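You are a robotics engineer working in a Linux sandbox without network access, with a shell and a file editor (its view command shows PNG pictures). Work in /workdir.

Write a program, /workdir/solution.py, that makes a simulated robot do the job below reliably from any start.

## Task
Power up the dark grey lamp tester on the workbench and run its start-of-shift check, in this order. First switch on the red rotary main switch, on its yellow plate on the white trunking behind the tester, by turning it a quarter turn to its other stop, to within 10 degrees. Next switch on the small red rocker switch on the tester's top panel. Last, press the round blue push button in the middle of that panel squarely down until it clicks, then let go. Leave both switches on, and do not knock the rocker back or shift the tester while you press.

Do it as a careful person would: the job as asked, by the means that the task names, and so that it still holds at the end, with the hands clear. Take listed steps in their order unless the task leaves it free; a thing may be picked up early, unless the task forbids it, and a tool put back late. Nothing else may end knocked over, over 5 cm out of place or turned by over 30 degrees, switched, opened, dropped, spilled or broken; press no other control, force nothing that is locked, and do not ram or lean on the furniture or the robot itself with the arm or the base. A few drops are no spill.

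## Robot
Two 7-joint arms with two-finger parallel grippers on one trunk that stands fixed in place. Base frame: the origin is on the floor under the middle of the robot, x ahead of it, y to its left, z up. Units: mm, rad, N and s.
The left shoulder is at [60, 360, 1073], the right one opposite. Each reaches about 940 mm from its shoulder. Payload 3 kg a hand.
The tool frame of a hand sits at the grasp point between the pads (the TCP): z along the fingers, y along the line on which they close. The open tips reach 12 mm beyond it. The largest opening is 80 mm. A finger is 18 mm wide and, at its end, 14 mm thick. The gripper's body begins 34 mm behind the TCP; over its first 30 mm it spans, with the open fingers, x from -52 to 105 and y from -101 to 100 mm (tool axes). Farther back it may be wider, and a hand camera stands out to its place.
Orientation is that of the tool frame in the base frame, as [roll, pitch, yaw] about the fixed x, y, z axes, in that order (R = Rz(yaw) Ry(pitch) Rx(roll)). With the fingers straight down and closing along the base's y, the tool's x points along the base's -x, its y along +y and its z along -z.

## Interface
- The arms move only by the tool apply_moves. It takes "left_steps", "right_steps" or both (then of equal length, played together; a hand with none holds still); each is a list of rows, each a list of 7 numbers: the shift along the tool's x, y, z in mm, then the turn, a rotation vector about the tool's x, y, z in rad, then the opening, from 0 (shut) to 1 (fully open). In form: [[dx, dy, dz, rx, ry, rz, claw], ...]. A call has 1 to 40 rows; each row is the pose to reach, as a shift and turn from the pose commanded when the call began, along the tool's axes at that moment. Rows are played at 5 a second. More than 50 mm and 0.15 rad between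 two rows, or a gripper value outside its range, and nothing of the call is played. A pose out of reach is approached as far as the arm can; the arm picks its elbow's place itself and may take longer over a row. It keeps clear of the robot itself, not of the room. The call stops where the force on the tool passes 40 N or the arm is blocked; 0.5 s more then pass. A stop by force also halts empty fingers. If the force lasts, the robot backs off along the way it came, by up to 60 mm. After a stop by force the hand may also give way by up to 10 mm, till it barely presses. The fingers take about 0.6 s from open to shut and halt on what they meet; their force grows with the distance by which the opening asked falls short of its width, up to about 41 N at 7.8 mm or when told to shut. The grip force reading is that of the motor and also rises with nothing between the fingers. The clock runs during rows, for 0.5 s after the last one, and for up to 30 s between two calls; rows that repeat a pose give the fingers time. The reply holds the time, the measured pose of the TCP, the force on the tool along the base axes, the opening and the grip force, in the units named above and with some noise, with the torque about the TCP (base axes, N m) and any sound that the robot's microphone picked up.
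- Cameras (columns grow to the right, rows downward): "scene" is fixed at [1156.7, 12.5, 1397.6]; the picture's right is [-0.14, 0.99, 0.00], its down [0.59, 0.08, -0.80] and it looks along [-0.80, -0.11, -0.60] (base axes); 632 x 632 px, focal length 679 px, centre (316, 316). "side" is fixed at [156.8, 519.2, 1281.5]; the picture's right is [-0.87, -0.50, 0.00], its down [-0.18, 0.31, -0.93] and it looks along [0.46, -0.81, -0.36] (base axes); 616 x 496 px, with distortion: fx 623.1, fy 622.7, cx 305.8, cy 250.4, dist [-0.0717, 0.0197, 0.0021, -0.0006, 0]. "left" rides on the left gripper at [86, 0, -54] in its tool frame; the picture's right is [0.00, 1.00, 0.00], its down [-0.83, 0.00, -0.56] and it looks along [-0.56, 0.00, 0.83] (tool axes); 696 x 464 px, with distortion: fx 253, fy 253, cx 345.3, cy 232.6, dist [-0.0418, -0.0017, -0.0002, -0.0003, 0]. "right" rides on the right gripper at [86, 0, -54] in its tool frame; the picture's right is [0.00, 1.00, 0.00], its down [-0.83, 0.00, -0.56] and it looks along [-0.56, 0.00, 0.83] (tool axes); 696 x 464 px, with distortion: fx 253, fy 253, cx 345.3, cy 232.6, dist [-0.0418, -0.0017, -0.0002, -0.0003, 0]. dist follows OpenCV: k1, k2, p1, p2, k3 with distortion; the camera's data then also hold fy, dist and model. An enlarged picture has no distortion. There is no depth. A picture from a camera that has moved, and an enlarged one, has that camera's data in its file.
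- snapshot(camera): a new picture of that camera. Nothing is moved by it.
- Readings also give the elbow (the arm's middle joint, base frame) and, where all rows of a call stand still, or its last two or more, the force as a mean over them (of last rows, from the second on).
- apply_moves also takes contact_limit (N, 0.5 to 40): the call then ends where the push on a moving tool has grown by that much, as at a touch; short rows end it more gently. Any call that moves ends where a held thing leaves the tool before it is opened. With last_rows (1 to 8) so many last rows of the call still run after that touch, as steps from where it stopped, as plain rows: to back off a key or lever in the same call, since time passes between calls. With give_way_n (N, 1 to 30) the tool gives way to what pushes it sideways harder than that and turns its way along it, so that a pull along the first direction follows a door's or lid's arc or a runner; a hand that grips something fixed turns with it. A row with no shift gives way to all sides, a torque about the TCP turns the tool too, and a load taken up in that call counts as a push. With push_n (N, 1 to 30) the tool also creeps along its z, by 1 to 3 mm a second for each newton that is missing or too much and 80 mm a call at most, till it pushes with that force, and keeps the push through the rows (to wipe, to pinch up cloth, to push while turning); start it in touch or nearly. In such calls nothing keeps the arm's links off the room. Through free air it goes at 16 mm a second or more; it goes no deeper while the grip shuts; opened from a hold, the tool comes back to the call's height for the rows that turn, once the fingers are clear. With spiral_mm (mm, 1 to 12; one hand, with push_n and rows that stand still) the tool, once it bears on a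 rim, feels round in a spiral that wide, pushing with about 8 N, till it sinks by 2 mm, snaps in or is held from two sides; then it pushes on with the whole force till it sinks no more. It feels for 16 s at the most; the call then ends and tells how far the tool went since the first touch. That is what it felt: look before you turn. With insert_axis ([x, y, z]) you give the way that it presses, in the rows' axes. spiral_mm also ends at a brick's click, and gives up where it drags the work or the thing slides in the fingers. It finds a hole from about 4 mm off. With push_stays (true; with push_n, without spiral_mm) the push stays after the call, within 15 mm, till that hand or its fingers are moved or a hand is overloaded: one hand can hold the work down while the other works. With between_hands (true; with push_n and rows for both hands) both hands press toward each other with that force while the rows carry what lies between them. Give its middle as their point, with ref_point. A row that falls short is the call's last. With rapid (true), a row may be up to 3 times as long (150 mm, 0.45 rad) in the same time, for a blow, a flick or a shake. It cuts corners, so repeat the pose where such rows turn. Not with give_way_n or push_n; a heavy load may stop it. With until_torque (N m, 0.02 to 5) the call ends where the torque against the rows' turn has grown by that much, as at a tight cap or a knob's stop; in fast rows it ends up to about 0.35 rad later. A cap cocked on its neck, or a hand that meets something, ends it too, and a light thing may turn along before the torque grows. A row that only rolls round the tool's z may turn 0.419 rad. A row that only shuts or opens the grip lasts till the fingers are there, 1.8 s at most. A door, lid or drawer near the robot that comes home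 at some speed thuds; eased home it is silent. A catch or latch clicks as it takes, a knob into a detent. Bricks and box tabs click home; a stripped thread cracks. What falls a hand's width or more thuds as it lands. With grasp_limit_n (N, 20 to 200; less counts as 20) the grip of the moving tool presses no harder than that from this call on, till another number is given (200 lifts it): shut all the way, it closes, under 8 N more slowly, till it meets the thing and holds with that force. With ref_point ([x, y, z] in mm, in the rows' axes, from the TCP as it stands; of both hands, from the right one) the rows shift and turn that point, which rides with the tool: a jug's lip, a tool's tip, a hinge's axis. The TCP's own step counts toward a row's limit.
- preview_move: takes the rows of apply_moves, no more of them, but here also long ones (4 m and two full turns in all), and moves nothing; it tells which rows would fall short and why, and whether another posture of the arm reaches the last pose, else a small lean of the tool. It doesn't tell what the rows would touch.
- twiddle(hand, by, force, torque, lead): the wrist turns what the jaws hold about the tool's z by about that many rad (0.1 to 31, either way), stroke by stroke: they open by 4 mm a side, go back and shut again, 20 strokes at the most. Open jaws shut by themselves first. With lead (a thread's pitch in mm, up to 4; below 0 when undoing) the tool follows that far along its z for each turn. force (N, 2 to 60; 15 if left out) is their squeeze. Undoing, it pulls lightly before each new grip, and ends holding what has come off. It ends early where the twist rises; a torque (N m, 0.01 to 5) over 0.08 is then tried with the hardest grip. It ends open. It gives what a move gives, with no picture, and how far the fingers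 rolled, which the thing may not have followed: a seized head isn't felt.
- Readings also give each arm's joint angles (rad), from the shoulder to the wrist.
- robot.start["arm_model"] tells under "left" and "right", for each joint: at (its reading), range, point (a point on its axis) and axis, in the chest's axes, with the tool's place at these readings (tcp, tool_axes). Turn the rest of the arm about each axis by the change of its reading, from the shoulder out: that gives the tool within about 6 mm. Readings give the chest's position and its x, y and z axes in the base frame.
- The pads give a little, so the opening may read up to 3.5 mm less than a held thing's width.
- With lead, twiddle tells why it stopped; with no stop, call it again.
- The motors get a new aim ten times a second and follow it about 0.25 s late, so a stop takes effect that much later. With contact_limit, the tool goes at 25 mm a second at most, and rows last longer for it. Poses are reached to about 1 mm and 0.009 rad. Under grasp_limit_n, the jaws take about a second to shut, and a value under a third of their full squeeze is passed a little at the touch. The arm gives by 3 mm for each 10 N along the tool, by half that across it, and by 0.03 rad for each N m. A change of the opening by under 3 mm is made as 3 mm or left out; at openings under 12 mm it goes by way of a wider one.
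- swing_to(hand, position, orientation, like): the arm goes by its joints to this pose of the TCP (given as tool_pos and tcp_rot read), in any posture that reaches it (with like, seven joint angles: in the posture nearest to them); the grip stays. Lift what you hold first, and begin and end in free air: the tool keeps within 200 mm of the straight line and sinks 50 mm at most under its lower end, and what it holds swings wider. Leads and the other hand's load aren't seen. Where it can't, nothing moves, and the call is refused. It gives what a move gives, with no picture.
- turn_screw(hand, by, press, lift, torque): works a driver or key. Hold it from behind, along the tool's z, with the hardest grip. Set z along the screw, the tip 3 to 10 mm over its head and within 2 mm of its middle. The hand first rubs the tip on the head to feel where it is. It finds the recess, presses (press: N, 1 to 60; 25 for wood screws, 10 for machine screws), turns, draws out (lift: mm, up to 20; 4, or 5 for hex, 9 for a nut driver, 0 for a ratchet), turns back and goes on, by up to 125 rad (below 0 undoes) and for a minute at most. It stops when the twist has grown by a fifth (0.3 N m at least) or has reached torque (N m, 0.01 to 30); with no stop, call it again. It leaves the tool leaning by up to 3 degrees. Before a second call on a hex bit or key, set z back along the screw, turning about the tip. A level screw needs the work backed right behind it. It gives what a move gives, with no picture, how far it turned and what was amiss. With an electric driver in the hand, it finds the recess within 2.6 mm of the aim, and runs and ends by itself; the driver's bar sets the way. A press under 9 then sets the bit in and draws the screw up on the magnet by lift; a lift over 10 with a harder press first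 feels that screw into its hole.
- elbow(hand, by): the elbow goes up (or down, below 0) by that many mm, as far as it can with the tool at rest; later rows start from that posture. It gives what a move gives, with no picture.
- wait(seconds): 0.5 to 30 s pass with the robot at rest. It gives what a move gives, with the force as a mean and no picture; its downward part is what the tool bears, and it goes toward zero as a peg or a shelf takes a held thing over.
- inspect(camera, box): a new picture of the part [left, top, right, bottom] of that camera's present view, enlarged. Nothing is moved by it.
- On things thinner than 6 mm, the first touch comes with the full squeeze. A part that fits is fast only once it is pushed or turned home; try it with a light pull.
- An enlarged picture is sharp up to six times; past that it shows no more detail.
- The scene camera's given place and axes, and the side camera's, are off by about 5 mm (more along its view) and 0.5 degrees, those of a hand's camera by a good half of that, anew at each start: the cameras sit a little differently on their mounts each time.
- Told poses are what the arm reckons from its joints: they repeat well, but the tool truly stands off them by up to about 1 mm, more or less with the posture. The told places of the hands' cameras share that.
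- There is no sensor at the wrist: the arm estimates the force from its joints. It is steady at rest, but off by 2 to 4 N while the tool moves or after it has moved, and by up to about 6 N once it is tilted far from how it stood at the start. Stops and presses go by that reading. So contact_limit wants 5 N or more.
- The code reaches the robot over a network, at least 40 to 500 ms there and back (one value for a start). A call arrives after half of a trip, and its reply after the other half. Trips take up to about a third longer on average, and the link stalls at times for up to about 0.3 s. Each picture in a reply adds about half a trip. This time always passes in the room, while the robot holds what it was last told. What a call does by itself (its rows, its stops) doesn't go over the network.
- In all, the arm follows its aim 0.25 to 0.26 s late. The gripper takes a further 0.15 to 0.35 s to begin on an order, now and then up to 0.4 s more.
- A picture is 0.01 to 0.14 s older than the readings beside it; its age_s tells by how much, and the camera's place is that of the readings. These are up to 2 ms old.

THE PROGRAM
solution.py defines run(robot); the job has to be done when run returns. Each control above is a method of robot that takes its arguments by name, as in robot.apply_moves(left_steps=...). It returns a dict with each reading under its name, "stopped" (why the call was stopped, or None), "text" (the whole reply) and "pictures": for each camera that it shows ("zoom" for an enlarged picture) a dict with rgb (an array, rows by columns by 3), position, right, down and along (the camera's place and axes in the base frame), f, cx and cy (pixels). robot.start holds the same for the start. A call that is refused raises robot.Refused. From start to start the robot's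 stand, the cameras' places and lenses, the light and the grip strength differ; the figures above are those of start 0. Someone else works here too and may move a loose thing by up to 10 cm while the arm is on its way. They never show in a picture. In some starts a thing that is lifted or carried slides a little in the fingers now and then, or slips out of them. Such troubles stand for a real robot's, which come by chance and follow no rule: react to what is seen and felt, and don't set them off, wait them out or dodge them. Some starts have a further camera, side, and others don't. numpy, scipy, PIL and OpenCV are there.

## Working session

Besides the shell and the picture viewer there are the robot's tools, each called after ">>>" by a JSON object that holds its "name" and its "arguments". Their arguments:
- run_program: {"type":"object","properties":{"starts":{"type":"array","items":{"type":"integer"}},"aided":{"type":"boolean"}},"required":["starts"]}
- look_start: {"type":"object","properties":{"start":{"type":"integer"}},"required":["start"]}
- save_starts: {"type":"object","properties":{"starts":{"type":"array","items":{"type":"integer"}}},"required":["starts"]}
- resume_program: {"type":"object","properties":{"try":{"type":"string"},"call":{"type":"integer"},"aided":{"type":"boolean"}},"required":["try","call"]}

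Start 0 reads:
clock: 0.0
left_tool_pos: [517.9, 170.6, 1110.2]
left_tcp_rot: [3.142, 0.0, 3.14]
left_force: [0.0, 0.0, 0.0]
left_moment: [0.0, 0.0, 0.0]
left_opening: 80.1
left_grip_force: 0.0
left_joint angles: [0.293, -0.185, 0.093, 2.175, 0.019, 1.15, 0.377]
left_elbow: [80.0, 346.0, 1398.9]
right_tool_pos: [482.1, -360.5, 1133.9]
right_tcp_rot: [3.141, 0.0, -3.142]
right_force: [0.0, 0.0, 0.0]
right_moment: [0.0, 0.0, 0.0]
right_opening: 80.1
right_grip_force: 0.0
right_joint angles: [0.037, -0.424, -0.033, 2.344, -0.016, 1.222, 0.012]
right_elbow: [5.0, -365.1, 1395.0]
chest position: [-0.1, 0.1, 1073.1]
chest axes: [[1.0, -0.0002, 0.0], [0.0002, 1.0, 0.0], [0.0, 0.0, 1.0]]
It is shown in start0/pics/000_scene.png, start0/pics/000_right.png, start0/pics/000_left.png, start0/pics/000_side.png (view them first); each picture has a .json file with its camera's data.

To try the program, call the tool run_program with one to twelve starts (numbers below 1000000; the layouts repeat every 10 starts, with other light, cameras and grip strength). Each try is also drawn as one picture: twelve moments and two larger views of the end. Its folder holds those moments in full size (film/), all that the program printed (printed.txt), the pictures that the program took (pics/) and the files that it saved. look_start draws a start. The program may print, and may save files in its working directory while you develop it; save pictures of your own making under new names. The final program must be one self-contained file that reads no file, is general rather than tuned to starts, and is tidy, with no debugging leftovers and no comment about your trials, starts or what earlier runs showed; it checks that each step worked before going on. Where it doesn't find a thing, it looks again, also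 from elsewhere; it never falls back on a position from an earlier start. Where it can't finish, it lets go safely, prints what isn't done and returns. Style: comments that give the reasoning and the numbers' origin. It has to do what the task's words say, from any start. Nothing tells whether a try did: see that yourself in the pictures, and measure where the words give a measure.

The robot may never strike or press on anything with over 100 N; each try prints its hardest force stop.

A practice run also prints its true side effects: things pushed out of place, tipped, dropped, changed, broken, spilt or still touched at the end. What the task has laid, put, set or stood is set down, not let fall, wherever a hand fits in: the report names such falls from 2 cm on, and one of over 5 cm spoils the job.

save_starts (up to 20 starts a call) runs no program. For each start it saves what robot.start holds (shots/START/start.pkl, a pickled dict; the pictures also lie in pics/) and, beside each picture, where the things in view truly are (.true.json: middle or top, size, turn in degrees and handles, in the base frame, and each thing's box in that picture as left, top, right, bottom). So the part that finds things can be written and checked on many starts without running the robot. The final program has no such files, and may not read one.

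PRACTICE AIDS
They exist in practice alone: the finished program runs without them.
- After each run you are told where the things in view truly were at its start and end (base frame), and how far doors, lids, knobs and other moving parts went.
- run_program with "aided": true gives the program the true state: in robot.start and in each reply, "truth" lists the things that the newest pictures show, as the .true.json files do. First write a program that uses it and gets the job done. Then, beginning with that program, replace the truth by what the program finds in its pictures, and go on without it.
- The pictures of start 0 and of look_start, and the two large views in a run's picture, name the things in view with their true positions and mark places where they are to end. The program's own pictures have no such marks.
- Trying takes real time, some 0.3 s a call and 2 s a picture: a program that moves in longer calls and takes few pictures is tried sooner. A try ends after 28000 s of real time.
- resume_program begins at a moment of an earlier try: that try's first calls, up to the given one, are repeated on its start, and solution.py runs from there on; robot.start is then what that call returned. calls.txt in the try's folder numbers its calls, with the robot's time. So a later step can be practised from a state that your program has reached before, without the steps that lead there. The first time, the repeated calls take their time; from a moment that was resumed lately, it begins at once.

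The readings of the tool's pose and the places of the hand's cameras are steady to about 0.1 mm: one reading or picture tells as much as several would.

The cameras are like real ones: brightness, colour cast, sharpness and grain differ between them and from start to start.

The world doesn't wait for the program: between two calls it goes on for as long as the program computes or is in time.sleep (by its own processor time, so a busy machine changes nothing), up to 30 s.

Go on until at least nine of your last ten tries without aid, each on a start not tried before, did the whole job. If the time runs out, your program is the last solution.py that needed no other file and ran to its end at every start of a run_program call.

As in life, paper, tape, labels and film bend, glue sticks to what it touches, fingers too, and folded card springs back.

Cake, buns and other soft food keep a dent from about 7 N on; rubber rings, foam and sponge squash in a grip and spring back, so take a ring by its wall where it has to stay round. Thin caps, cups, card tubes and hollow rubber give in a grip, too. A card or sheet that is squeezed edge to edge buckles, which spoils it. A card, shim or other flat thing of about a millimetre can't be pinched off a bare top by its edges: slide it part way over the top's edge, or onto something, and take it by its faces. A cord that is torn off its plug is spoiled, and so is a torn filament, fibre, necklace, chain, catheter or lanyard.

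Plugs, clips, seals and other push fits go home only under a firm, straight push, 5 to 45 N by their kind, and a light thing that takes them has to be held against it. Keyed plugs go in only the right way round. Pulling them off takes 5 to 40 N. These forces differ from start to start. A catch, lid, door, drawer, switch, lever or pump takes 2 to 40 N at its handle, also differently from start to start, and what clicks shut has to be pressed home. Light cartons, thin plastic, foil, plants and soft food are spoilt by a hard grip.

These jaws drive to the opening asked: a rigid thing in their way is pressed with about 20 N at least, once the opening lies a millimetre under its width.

```bash
cd /workdir; ls -laR . | head -50; for f in start0/pics/*.json; do echo $f; cat $f; echo; done; python3 -V; nproc; free -g
```

```text
.:
total 16
drwxr-xr-x  4 agent agent 4096 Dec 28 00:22 .
drwxr-xr-x 22 root  root  4096 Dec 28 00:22 ..
drwxr-xr-x  2 agent agent 4096 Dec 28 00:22 pics
drwxr-xr-x  3 agent agent 4096 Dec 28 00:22 start0

./pics:
total 8
drwxr-xr-x 2 agent agent 4096 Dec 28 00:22 .
drwxr-xr-x 4 agent agent 4096 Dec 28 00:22 ..

./start0:
total 12
drwxr-xr-x 3 agent agent 4096 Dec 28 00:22 .
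drwxr-xr-x 4 agent agent 4096 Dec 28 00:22 ..
drwxr-xr-x 2 agent agent 4096 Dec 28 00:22 pics

./start0/pics:
total 1520
drwxr-xr-x 2 agent agent   4096 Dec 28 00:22 .
drwxr-xr-x 3 agent agent   4096 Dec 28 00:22 ..
-rw-r--r-- 1 agent agent    275 Jan  1  1970 000_left.json
-rw-r--r-- 1 agent agent 362356 Jan  1  1970 000_left.png
-rw-r--r-- 1 agent agent    277 Jan  1  1970 000_right.json
-rw-r--r-- 1 agent agent 401515 Jan  1  1970 000_right.png
-rw-r--r-- 1 agent agent    195 Jan  1  1970 000_scene.json
-rw-r--r-- 1 agent agent 435817 Jan  1  1970 000_scene.png
-rw-r--r-- 1 agent agent    273 Jan  1  1970 000_side.json
-rw-r--r-- 1 agent agent 320945 Jan  1  1970 000_side.png
start0/pics/000_left.json
{"position": [431.4, 170.1, 1164.5], "right": [0.002, 1.0, -0.0008], "down": [0.8275, -0.0013, 0.5613], "along": [0.5613, -0.0018, -0.8275], "f": 253.0, "cx": 345.3, "cy": 232.6, "fy": 253.0, "dist": [-0.0418, -0.0017, -0.0002, -0.0003, 0], "model": "radial", "age_s": 0.046}
start0/pics/000_right.json
{"position": [395.9, -359.9, 1189.4], "right": [0.0014, 1.0, -0.0012], "down": [0.8274, -0.0005, 0.5615], "along": [0.5615, -0.0019, -0.8274], "f": 253.0, "cx": 345.3, "cy": 232.6, "fy": 253.0, "dist": [-0.0418, -0.0017, -0.0002, -0.0003, 0], "model": "radial", "age_s": 0.025}
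start0/pics/000_scene.json
{"position": [1156.7, 12.5, 1397.6], "right": [-0.1398, 0.9902, 0.0], "down": [0.5902, 0.0833, -0.8029], "along": [-0.7951, -0.1122, -0.596], "f": 679.0, "cx": 316.0, "cy": 316.0, "age_s": 0.118}
start0/pics/000_side.json
{"position": [156.8, 519.2, 1281.5], "right": [-0.8687, -0.4953, 0.0], "down": [-0.1783, 0.3127, -0.933], "along": [0.4621, -0.8105, -0.36], "f": 623.1, "cx": 305.8, "cy": 250.4, "fy": 622.7, "dist": [-0.0717, 0.0197, 0.0021, -0.0006, 0], "model": "radial", "age_s": 0.083}
Python 3.13.15
2
               total        used        free      shared  buff/cache   available
Mem:               3           0           3           0           0           3
Swap:              0           0           0
```

View /workdir/start0/pics/000_scene.png

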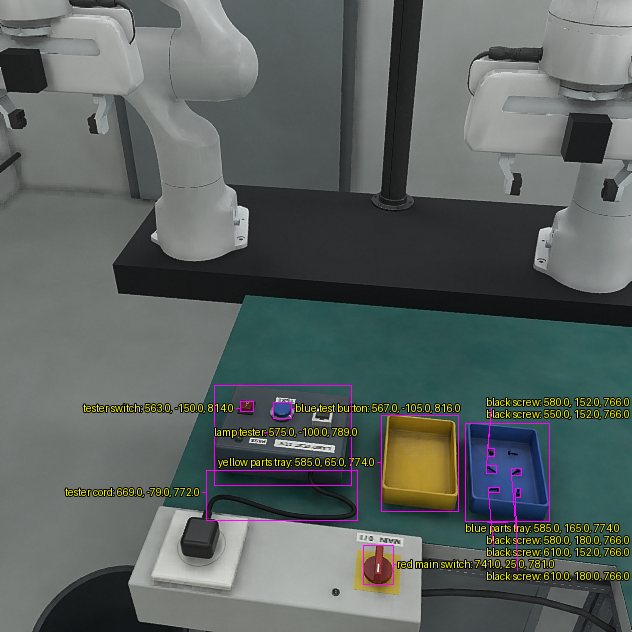

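View /workdir/start0/pics/000_right.png

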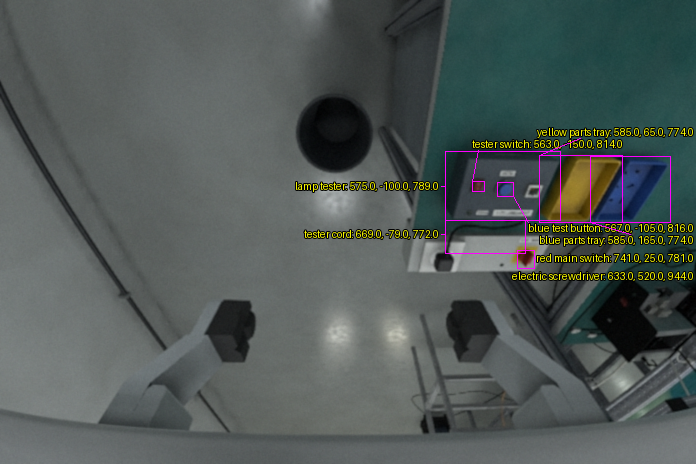

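View /workdir/start0/pics/000_left.png

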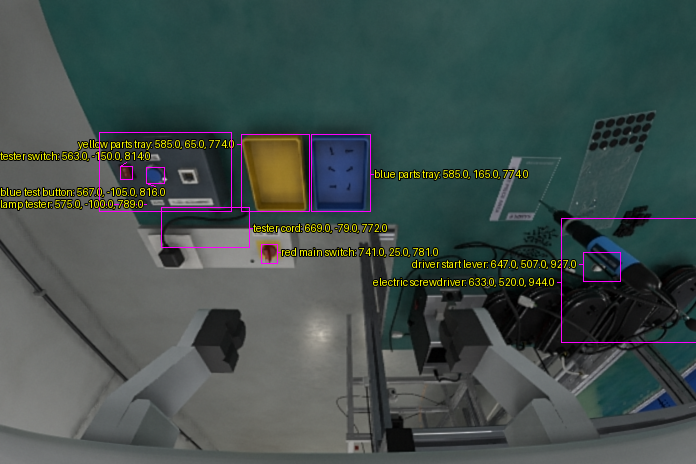

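View /workdir/start0/pics/000_side.png

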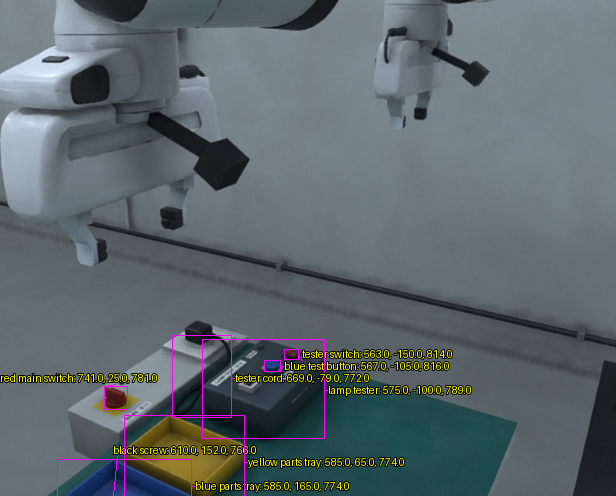

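>>> {"name": "save_starts", "arguments": {"starts": [0,1,2,3,4,5,6,7,8,9,10,11,12,13,14,15,16,17,18,19]}}

```text
shots/0: start.pkl, pics/000_scene.true.json, pics/000_right.true.json, pics/000_left.true.json, pics/000_side.true.json
shots/1: start.pkl, pics/000_scene.true.json, pics/000_right.true.json, pics/000_left.true.json, pics/000_side.true.json
shots/2: start.pkl, pics/000_scene.true.json, pics/000_right.true.json, pics/000_left.true.json, pics/000_side.true.json
shots/3: start.pkl, pics/000_scene.true.json, pics/000_right.true.json, pics/000_left.true.json, pics/000_side.true.json
shots/4: start.pkl, pics/000_scene.true.json, pics/000_right.true.json, pics/000_left.true.json, pics/000_side.true.json
shots/5: start.pkl, pics/000_scene.true.json, pics/000_right.true.json, pics/000_left.true.json, pics/000_side.true.json
shots/6: start.pkl, pics/000_scene.true.json, pics/000_right.true.json, pics/000_left.true.json, pics/000_side.true.json
shots/7: start.pkl, pics/000_scene.true.json, pics/000_right.true.json, pics/000_left.true.json, pics/000_side.true.json
shots/8: start.pkl, pics/000_scene.true.json, pics/000_right.true.json, pics/000_left.true.json, pics/000_side.true.json
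shots/9: start.pkl, pics/000_scene.true.json, pics/000_right.true.json, pics/000_left.true.json, pics/000_side.true.json
shots/10: start.pkl, pics/000_scene.true.json, pics/000_right.true.json, pics/000_left.true.json, pics/000_side.true.json
shots/11: start.pkl, pics/000_scene.true.json, pics/000_right.true.json, pics/000_left.true.json, pics/000_side.true.json
shots/12: start.pkl, pics/000_scene.true.json, pics/000_right.true.json, pics/000_left.true.json, pics/000_side.true.json
shots/13: start.pkl, pics/000_scene.true.json, pics/000_right.true.json, pics/000_left.true.json, pics/000_side.true.json
shots/14: start.pkl, pics/000_scene.true.json, pics/000_right.true.json, pics/000_left.true.json, pics/000_side.true.json
shots/15: start.pkl, pics/000_scene.true.json, pics/000_right.true.json, pics/000_left.true.json, pics/000_side.true.json
shots/16: start.pkl, pics/000_scene.true.json, pics/000_right.true.json, pics/000_left.true.json, pics/000_side.true.json
shots/17: start.pkl, pics/000_scene.true.json, pics/000_right.true.json, pics/000_left.true.json, pics/000_side.true.json
shots/18: start.pkl, pics/000_scene.true.json, pics/000_right.true.json, pics/000_left.true.json, pics/000_side.true.json
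shots/19: start.pkl, pics/000_scene.true.json, pics/000_right.true.json, pics/000_left.true.json, pics/000_side.true.json
```

```bash
cd /workdir; ls shots/0 shots/0/pics; cat shots/0/pics/000_scene.true.json; echo; python3 -c "
import pickle
s=pickle.load(open('shots/0/start.pkl','rb'))
for k,v in s.items():
    if k=='pictures':
        for c,p in v.items(): print(c,{a:(b if a!='rgb' else b.shape) for a,b in p.items()})
    else: print(k,v)
"
```

```text
shots/0:
pics
start.pkl

shots/0/pics:
000_left.json
000_left.png
000_left.true.json
000_right.json
000_right.png
000_right.true.json
000_scene.json
000_scene.png
000_scene.true.json
000_side.json
000_side.png
000_side.true.json
{"time_s": 0.0, "things": [{"name": "red main switch", "centre": [741.0, 25.0, 781.0], "handles": [[741.0, 25.0, 787.0]], "moves": "turns", "axis": [0.0, 0.0, -1.0], "pivot": [741.0, 25.0, 772.0], "now": 0.0, "shut_open": [0.0, 90.0], "box": [363, 545, 393, 584]}, {"name": "tester switch", "centre": [563.0, -150.0, 814.0], "handles": [[562.0, -150.0, 816.0]], "moves": "turns", "axis": [0.0, 1.0, 0.0], "pivot": [563.0, -150.0, 813.0], "now": -12.0, "shut_open": [-12.0, 12.0], "box": [240, 401, 253, 411]}, {"name": "blue test button", "centre": [567.0, -105.0, 816.0], "handles": [[567.0, -105.0, 821.0]], "moves": "slides", "axis": [0.0, 0.0, -1.0], "now": -0.0, "shut_open": [0.0, 4.0], "box": [273, 402, 291, 418]}, {"name": "black screw", "centre": [550.0, 152.0, 766.0], "size": [6.0, 5.0, 12.0], "yaw": 109.0, "tilt": 81, "foot_top_z": [762.0, 769.0], "box": [487, 448, 494, 456]}, {"name": "blue parts tray", "centre": [585.0, 165.0, 774.0], "size": [85.0, 120.0, 28.0], "yaw": -90.0, "tilt": 0, "foot_top_z": [760.0, 788.0], "box": [465, 423, 549, 521]}, {"name": "black screw", "centre": [580.0,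 180.0, 766.0], "size": [6.0, 5.0, 12.0], "yaw": -142.0, "tilt": 81, "foot_top_z": [762.0, 769.0], "box": [511, 468, 521, 475]}, {"name": "black screw", "centre": [580.0, 152.0, 766.0], "size": [6.0, 5.0, 12.0], "yaw": -33.0, "tilt": 81, "foot_top_z": [762.0, 769.0], "box": [486, 465, 496, 473]}, {"name": "black screw", "centre": [610.0, 152.0, 766.0], "size": [6.0, 5.0, 12.0], "yaw": -176.0, "tilt": 81, "foot_top_z": [762.0, 769.0], "box": [488, 487, 499, 492]}, {"name": "black screw", "centre": [610.0, 180.0, 766.0], "size": [6.0, 5.0, 12.0], "yaw": 75.0, "tilt": 81, "foot_top_z": [762.0, 769.0], "box": [515, 488, 520, 497]}, {"name": "yellow parts tray", "centre": [585.0, 65.0, 774.0], "size": [85.0, 120.0, 28.0], "yaw": -90.0, "tilt": 0, "foot_top_z": [760.0, 788.0], "box": [381, 415, 458, 511]}, {"name": "driver start lever", "centre": [647.0, 507.0, 927.0], "handles": [[648.0, 506.0, 912.0]], "moves": "turns", "axis": [0.67, 0.74, -0.02], "pivot": [645.0, 510.0, 950.0], "now": -0.0, "shut_open": [0.0, 4.0]}, {"name": "electric screwdriver", "centre": [633.0, 520.0, 944.0], "size": [28.0, 27.0, 189.0], "yaw": -95.0, "tilt": 1, "foot_top_z": [849.0, 1039.0]}, {"name": "lamp tester", "centre": [575.0, -100.0, 789.0], "size": [150.0, 110.0, 58.0], "yaw": -90.0, "tilt": 0, "foot_top_z": [760.0, 818.0], "box": [214, 385, 351, 485]}, {"name": "tester cord", "centre": [669.0, -79.0, 772.0], "corners": [[712.0, -160.0, 796.0], [664.0, -5.0, 763.0], [653.0, -12.0, 766.0], [682.0, -155.0, 786.0]], "top_z": 796.0, "box": [206, 470, 357, 520]}]}
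stopped None
text clock: 0.0
left_tool_pos: [517.9, 170.6, 1110.2]
left_tcp_rot: [3.142, 0.0, 3.14]
left_force: [0.0, 0.0, 0.0]
left_moment: [0.0, 0.0, 0.0]
left_opening: 80.1
left_grip_force: 0.0
left_joint angles: [0.293, -0.185, 0.093, 2.175, 0.019, 1.15, 0.377]
left_elbow: [80.0, 346.0, 1398.9]
right_tool_pos: [482.1, -360.5, 1133.9]
right_tcp_rot: [3.141, 0.0, -3.142]
right_force: [0.0, 0.0, 0.0]
right_moment: [0.0, 0.0, 0.0]
right_opening: 80.1
right_grip_force: 0.0
right_joint angles: [0.037, -0.424, -0.033, 2.344, -0.016, 1.222, 0.012]
right_elbow: [5.0, -365.1, 1395.0]
chest position: [-0.1, 0.1, 1073.1]
chest axes: [[1.0, -0.0002, 0.0], [0.0002, 1.0, 0.0], [0.0, 0.0, 1.0]]
clock 0.0
left_tool_pos [517.9, 170.6, 1110.2]
left_tcp_rot [3.142, 0.0, 3.14]
left_force [0.0, 0.0, 0.0]
left_moment [0.0, 0.0, 0.0]
left_opening 80.1
left_grip_force 0.0
left_joint angles [0.293, -0.185, 0.093, 2.175, 0.019, 1.15, 0.377]
left_elbow [80.0, 346.0, 1398.9]
right_tool_pos [482.1, -360.5, 1133.9]
right_tcp_rot [3.141, 0.0, -3.142]
right_force [0.0, 0.0, 0.0]
right_moment [0.0, 0.0, 0.0]
right_opening 80.1
right_grip_force 0.0
right_joint angles [0.037, -0.424, -0.033, 2.344, -0.016, 1.222, 0.012]
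right_elbow [5.0, -365.1, 1395.0]
chest position [-0.1, 0.1, 1073.1]
chest axes [[1.0, -0.0002, 0.0], [0.0002, 1.0, 0.0], [0.0, 0.0, 1.0]]
scene {'position': array([1156.7,   12.5, 1397.6]), 'right': array([-0.1398,  0.9902,  0.    ]), 'down': array([ 0.5902,  0.0833, -0.8029]), 'along': array([-0.7951, -0.1122, -0.596 ]), 'f': 679.0, 'cx': 316.0, 'cy': 316.0, 'age_s': 0.118, 'rgb': (632, 632, 3)}
right {'position': array([ 395.9, -359.9, 1189.4]), 'right': array([ 0.0014,  1.    , -0.0012]), 'down': array([ 8.274e-01, -5.000e-04,  5.615e-01]), 'along': array([ 0.5615, -0.0019, -0.8274]), 'f': 253.0, 'cx': 345.3, 'cy': 232.6, 'fy': 253.0, 'dist': array([-0.0418, -0.0017, -0.0002, -0.0003,  0.    ]), 'model': 'radial', 'age_s': 0.025, 'rgb': (464, 696, 3)}
left {'position': array([ 431.4,  170.1, 1164.5]), 'right': array([ 2.e-03,  1.e+00, -8.e-04]), 'down': array([ 0.8275, -0.0013,  0.5613]), 'along': array([ 0.5613, -0.0018, -0.8275]), 'f': 253.0, 'cx': 345.3, 'cy': 232.6, 'fy': 253.0, 'dist': array([-0.0418, -0.0017, -0.0002, -0.0003,  0.    ]), 'model': 'radial', 'age_s': 0.046, 'rgb': (464, 696, 3)}
side {'position': array([ 156.8,  519.2, 1281.5]), 'right': array([-0.8687, -0.4953,  0.    ]), 'down': array([-0.1783,  0.3127, -0.933 ]), 'along': array([ 0.4621, -0.8105, -0.36  ]), 'f': 623.1, 'cx': 305.8, 'cy': 250.4, 'fy': 622.7, 'dist': array([-0.0717,  0.0197,  0.0021, -0.0006,  0.    ]), 'model': 'radial', 'age_s': 0.083, 'rgb': (496, 616, 3)}
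arm_model {'left': {'at': [0.29391, -0.18466, 0.0925, 2.17503, 0.01833, 1.15052, 0.37664], 'range': [[-2.86234, 2.86234], [-1.72788, 1.72788], [-2.86234, 2.86234], [0.10472, 3.03687], [-2.86234, 2.86234], [-0.57596, 3.12414], [-3.64774, 2.07694]], 'point': [[60.0, 360.0, 0.0], [60.0, 360.0, 0.0], [4.5, 376.8, 310.6], [79.5, 346.1, 325.7], [436.2, 203.1, 244.3], [436.2, 203.1, 244.3], [518.0, 170.7, 137.3]], 'axis': [[0.0, 0.0, -1.0], [0.2898, 0.9571, 0.0], [0.1758, -0.0532, -0.983], [0.3755, 0.9267, 0.017], [-0.8487, 0.3364, 0.408], [0.3686, 0.9296, 0.0002], [0.0, -0.0002, 1.0]], 'slides': [False, False, False, False, False, False, False], 'tcp': [518.0, 170.7, 37.3], 'tool_axes': [[-1.0, 0.0008, 0.0], [0.0008, 1.0, 0.0002], [0.0, 0.0002, -1.0]]}, 'right': {'at': [0.03648, -0.42446, -0.03246, 2.3445, -0.01484, 1.22121, 0.01239], 'range': [[-2.86234, 2.86234], [-1.72788, 1.72788], [-2.86234, 2.86234], [0.10472, 3.03687], [-2.86234, 2.86234], [-0.57596, 3.12414], [-3.64774, 2.07694]], 'point': [[60.0, -360.0, 0.0], [60.0, -360.0, 0.0], [-70.1, -364.7, 287.9], [5.1, -364.7, 321.9], [394.1, -361.3, 268.0], [394.1, -361.3, 268.0], [482.2, -360.3, 161.0]], 'axis': [[0.0, 0.0, 1.0], [-0.0364, 0.9993, 0.0], [-0.4116, -0.015, 0.9112], [-0.0069, 0.9999, 0.0134], [0.9395, 0.011, -0.3422], [-0.012, 0.9999, -0.0006], [0.0003, -0.0006, -1.0]], 'slides': [False, False, False, False, False, False, False], 'tcp': [482.2, -360.4, 61.0], 'tool_axes': [[-1.0, 0.0004, -0.0003], [0.0004, 1.0, -0.0006], [0.0003, -0.0006, -1.0]]}}
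```

```bash
cd /workdir; python3 -c "
import pickle, numpy as np
from PIL import Image
for cam in ['scene','left','right','side']:
    ims=[]
    for i in range(10):
        s=pickle.load(open(f'shots/{i}/start.pkl','rb'))
        im=Image.fromarray(s['pictures'][cam]['rgb']) if cam in s['pictures'] else Image.new('RGB',(10,10))
        print(i,cam,im.size, s['pictures'][cam]['position'], s['pictures'][cam]['f'])
        im.thumbnail((500,500)); ims.append(im)
    W=Image.new('RGB',(500*4,500*3))
    for i,im in enumerate(ims): W.paste(im,((i%4)*500,(i//4)*500))
    W.save(f'/tmp/m_{cam}.png')
"
```

```text
0 scene (632, 632) [1156.7   12.5 1397.6] 679.0
1 scene (632, 632) [1040.2  403.9 1412.3] 699.8
2 scene (632, 632) [1171.2  113.9 1352.6] 707.7
3 scene (632, 632) [1394.4 -249.3 1695.3] 868.2
4 scene (632, 632) [ 977.4 -265.8 1507.1] 840.2
5 scene (632, 632) [ 882.5  234.  1601.3] 689.8
6 scene (632, 632) [ 190.3 -629.7 1390.7] 747.8
7 scene (632, 632) [1131.4  -45.8 1392.8] 631.9
8 scene (632, 632) [1149.5   76.  1396.6] 693.8
9 scene (632, 632) [ 657.4  467.7 1470.9] 797.2
0 left (696, 464) [ 431.4  170.1 1164.5] 253.0
1 left (696, 464) [ 496.5  322.6 1172.7] 253.0
2 left (696, 464) [ 431.2  160.2 1224.1] 253.0
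3 left (696, 464) [ 496.3  128.2 1212.7] 253.0
4 left (696, 464) [ 499.2  271.4 1152.4] 253.0
5 left (696, 464) [ 487.4  185.6 1191.7] 253.0
6 left (696, 464) [ 515.3  198.  1218.9] 253.0
7 left (696, 464) [ 530.7  330.9 1181. ] 253.0
8 left (696, 464) [ 510.4  216.8 1226.3] 253.0
9 left (696, 464) [ 460.2   88.4 1189.5] 253.0
0 right (696, 464) [ 395.9 -359.9 1189.4] 253.0
1 right (696, 464) [ 499.4 -190.1 1199.3] 253.0
2 right (696, 464) [ 409.8 -228.8 1219.5] 253.0
3 right (696, 464) [ 474.6 -395.3 1154.9] 253.0
4 right (696, 464) [ 470.  -198.9 1145.6] 253.0
5 right (696, 464) [ 414.  -252.3 1162. ] 253.0
6 right (696, 464) [ 522.8 -316.5 1173.4] 253.0
7 right (696, 464) [ 449.9 -163.6 1164.6] 253.0
8 right (696, 464) [ 421.1 -260.1 1183.7] 253.0
9 right (696, 464) [ 507.  -355.1 1157.5] 253.0
0 side (616, 496) [ 156.8  519.2 1281.5] 623.1
1 side (616, 496) [ 155.6  723.9 1101.3] 623.1
2 side (616, 496) [ 810.   658.  1136.2] 578.6
3 side (616, 496) [1274.     5.  1142.9] 538.6
4 side (616, 496) [1533.8  418.8 1208.3] 623.1
5 side (616, 496) [ 330.   656.  1267.5] 623.1
6 side (616, 496) [1201.8 -285.  1257.7] 577.7
7 side (616, 496) [ 381.5 1133.5 1290.6] 623.1
8 side (616, 496) [ 867.7  643.  1114.1] 551.2
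9 side (616, 496) [1208.8 -420.  1221.9] 620.3
```

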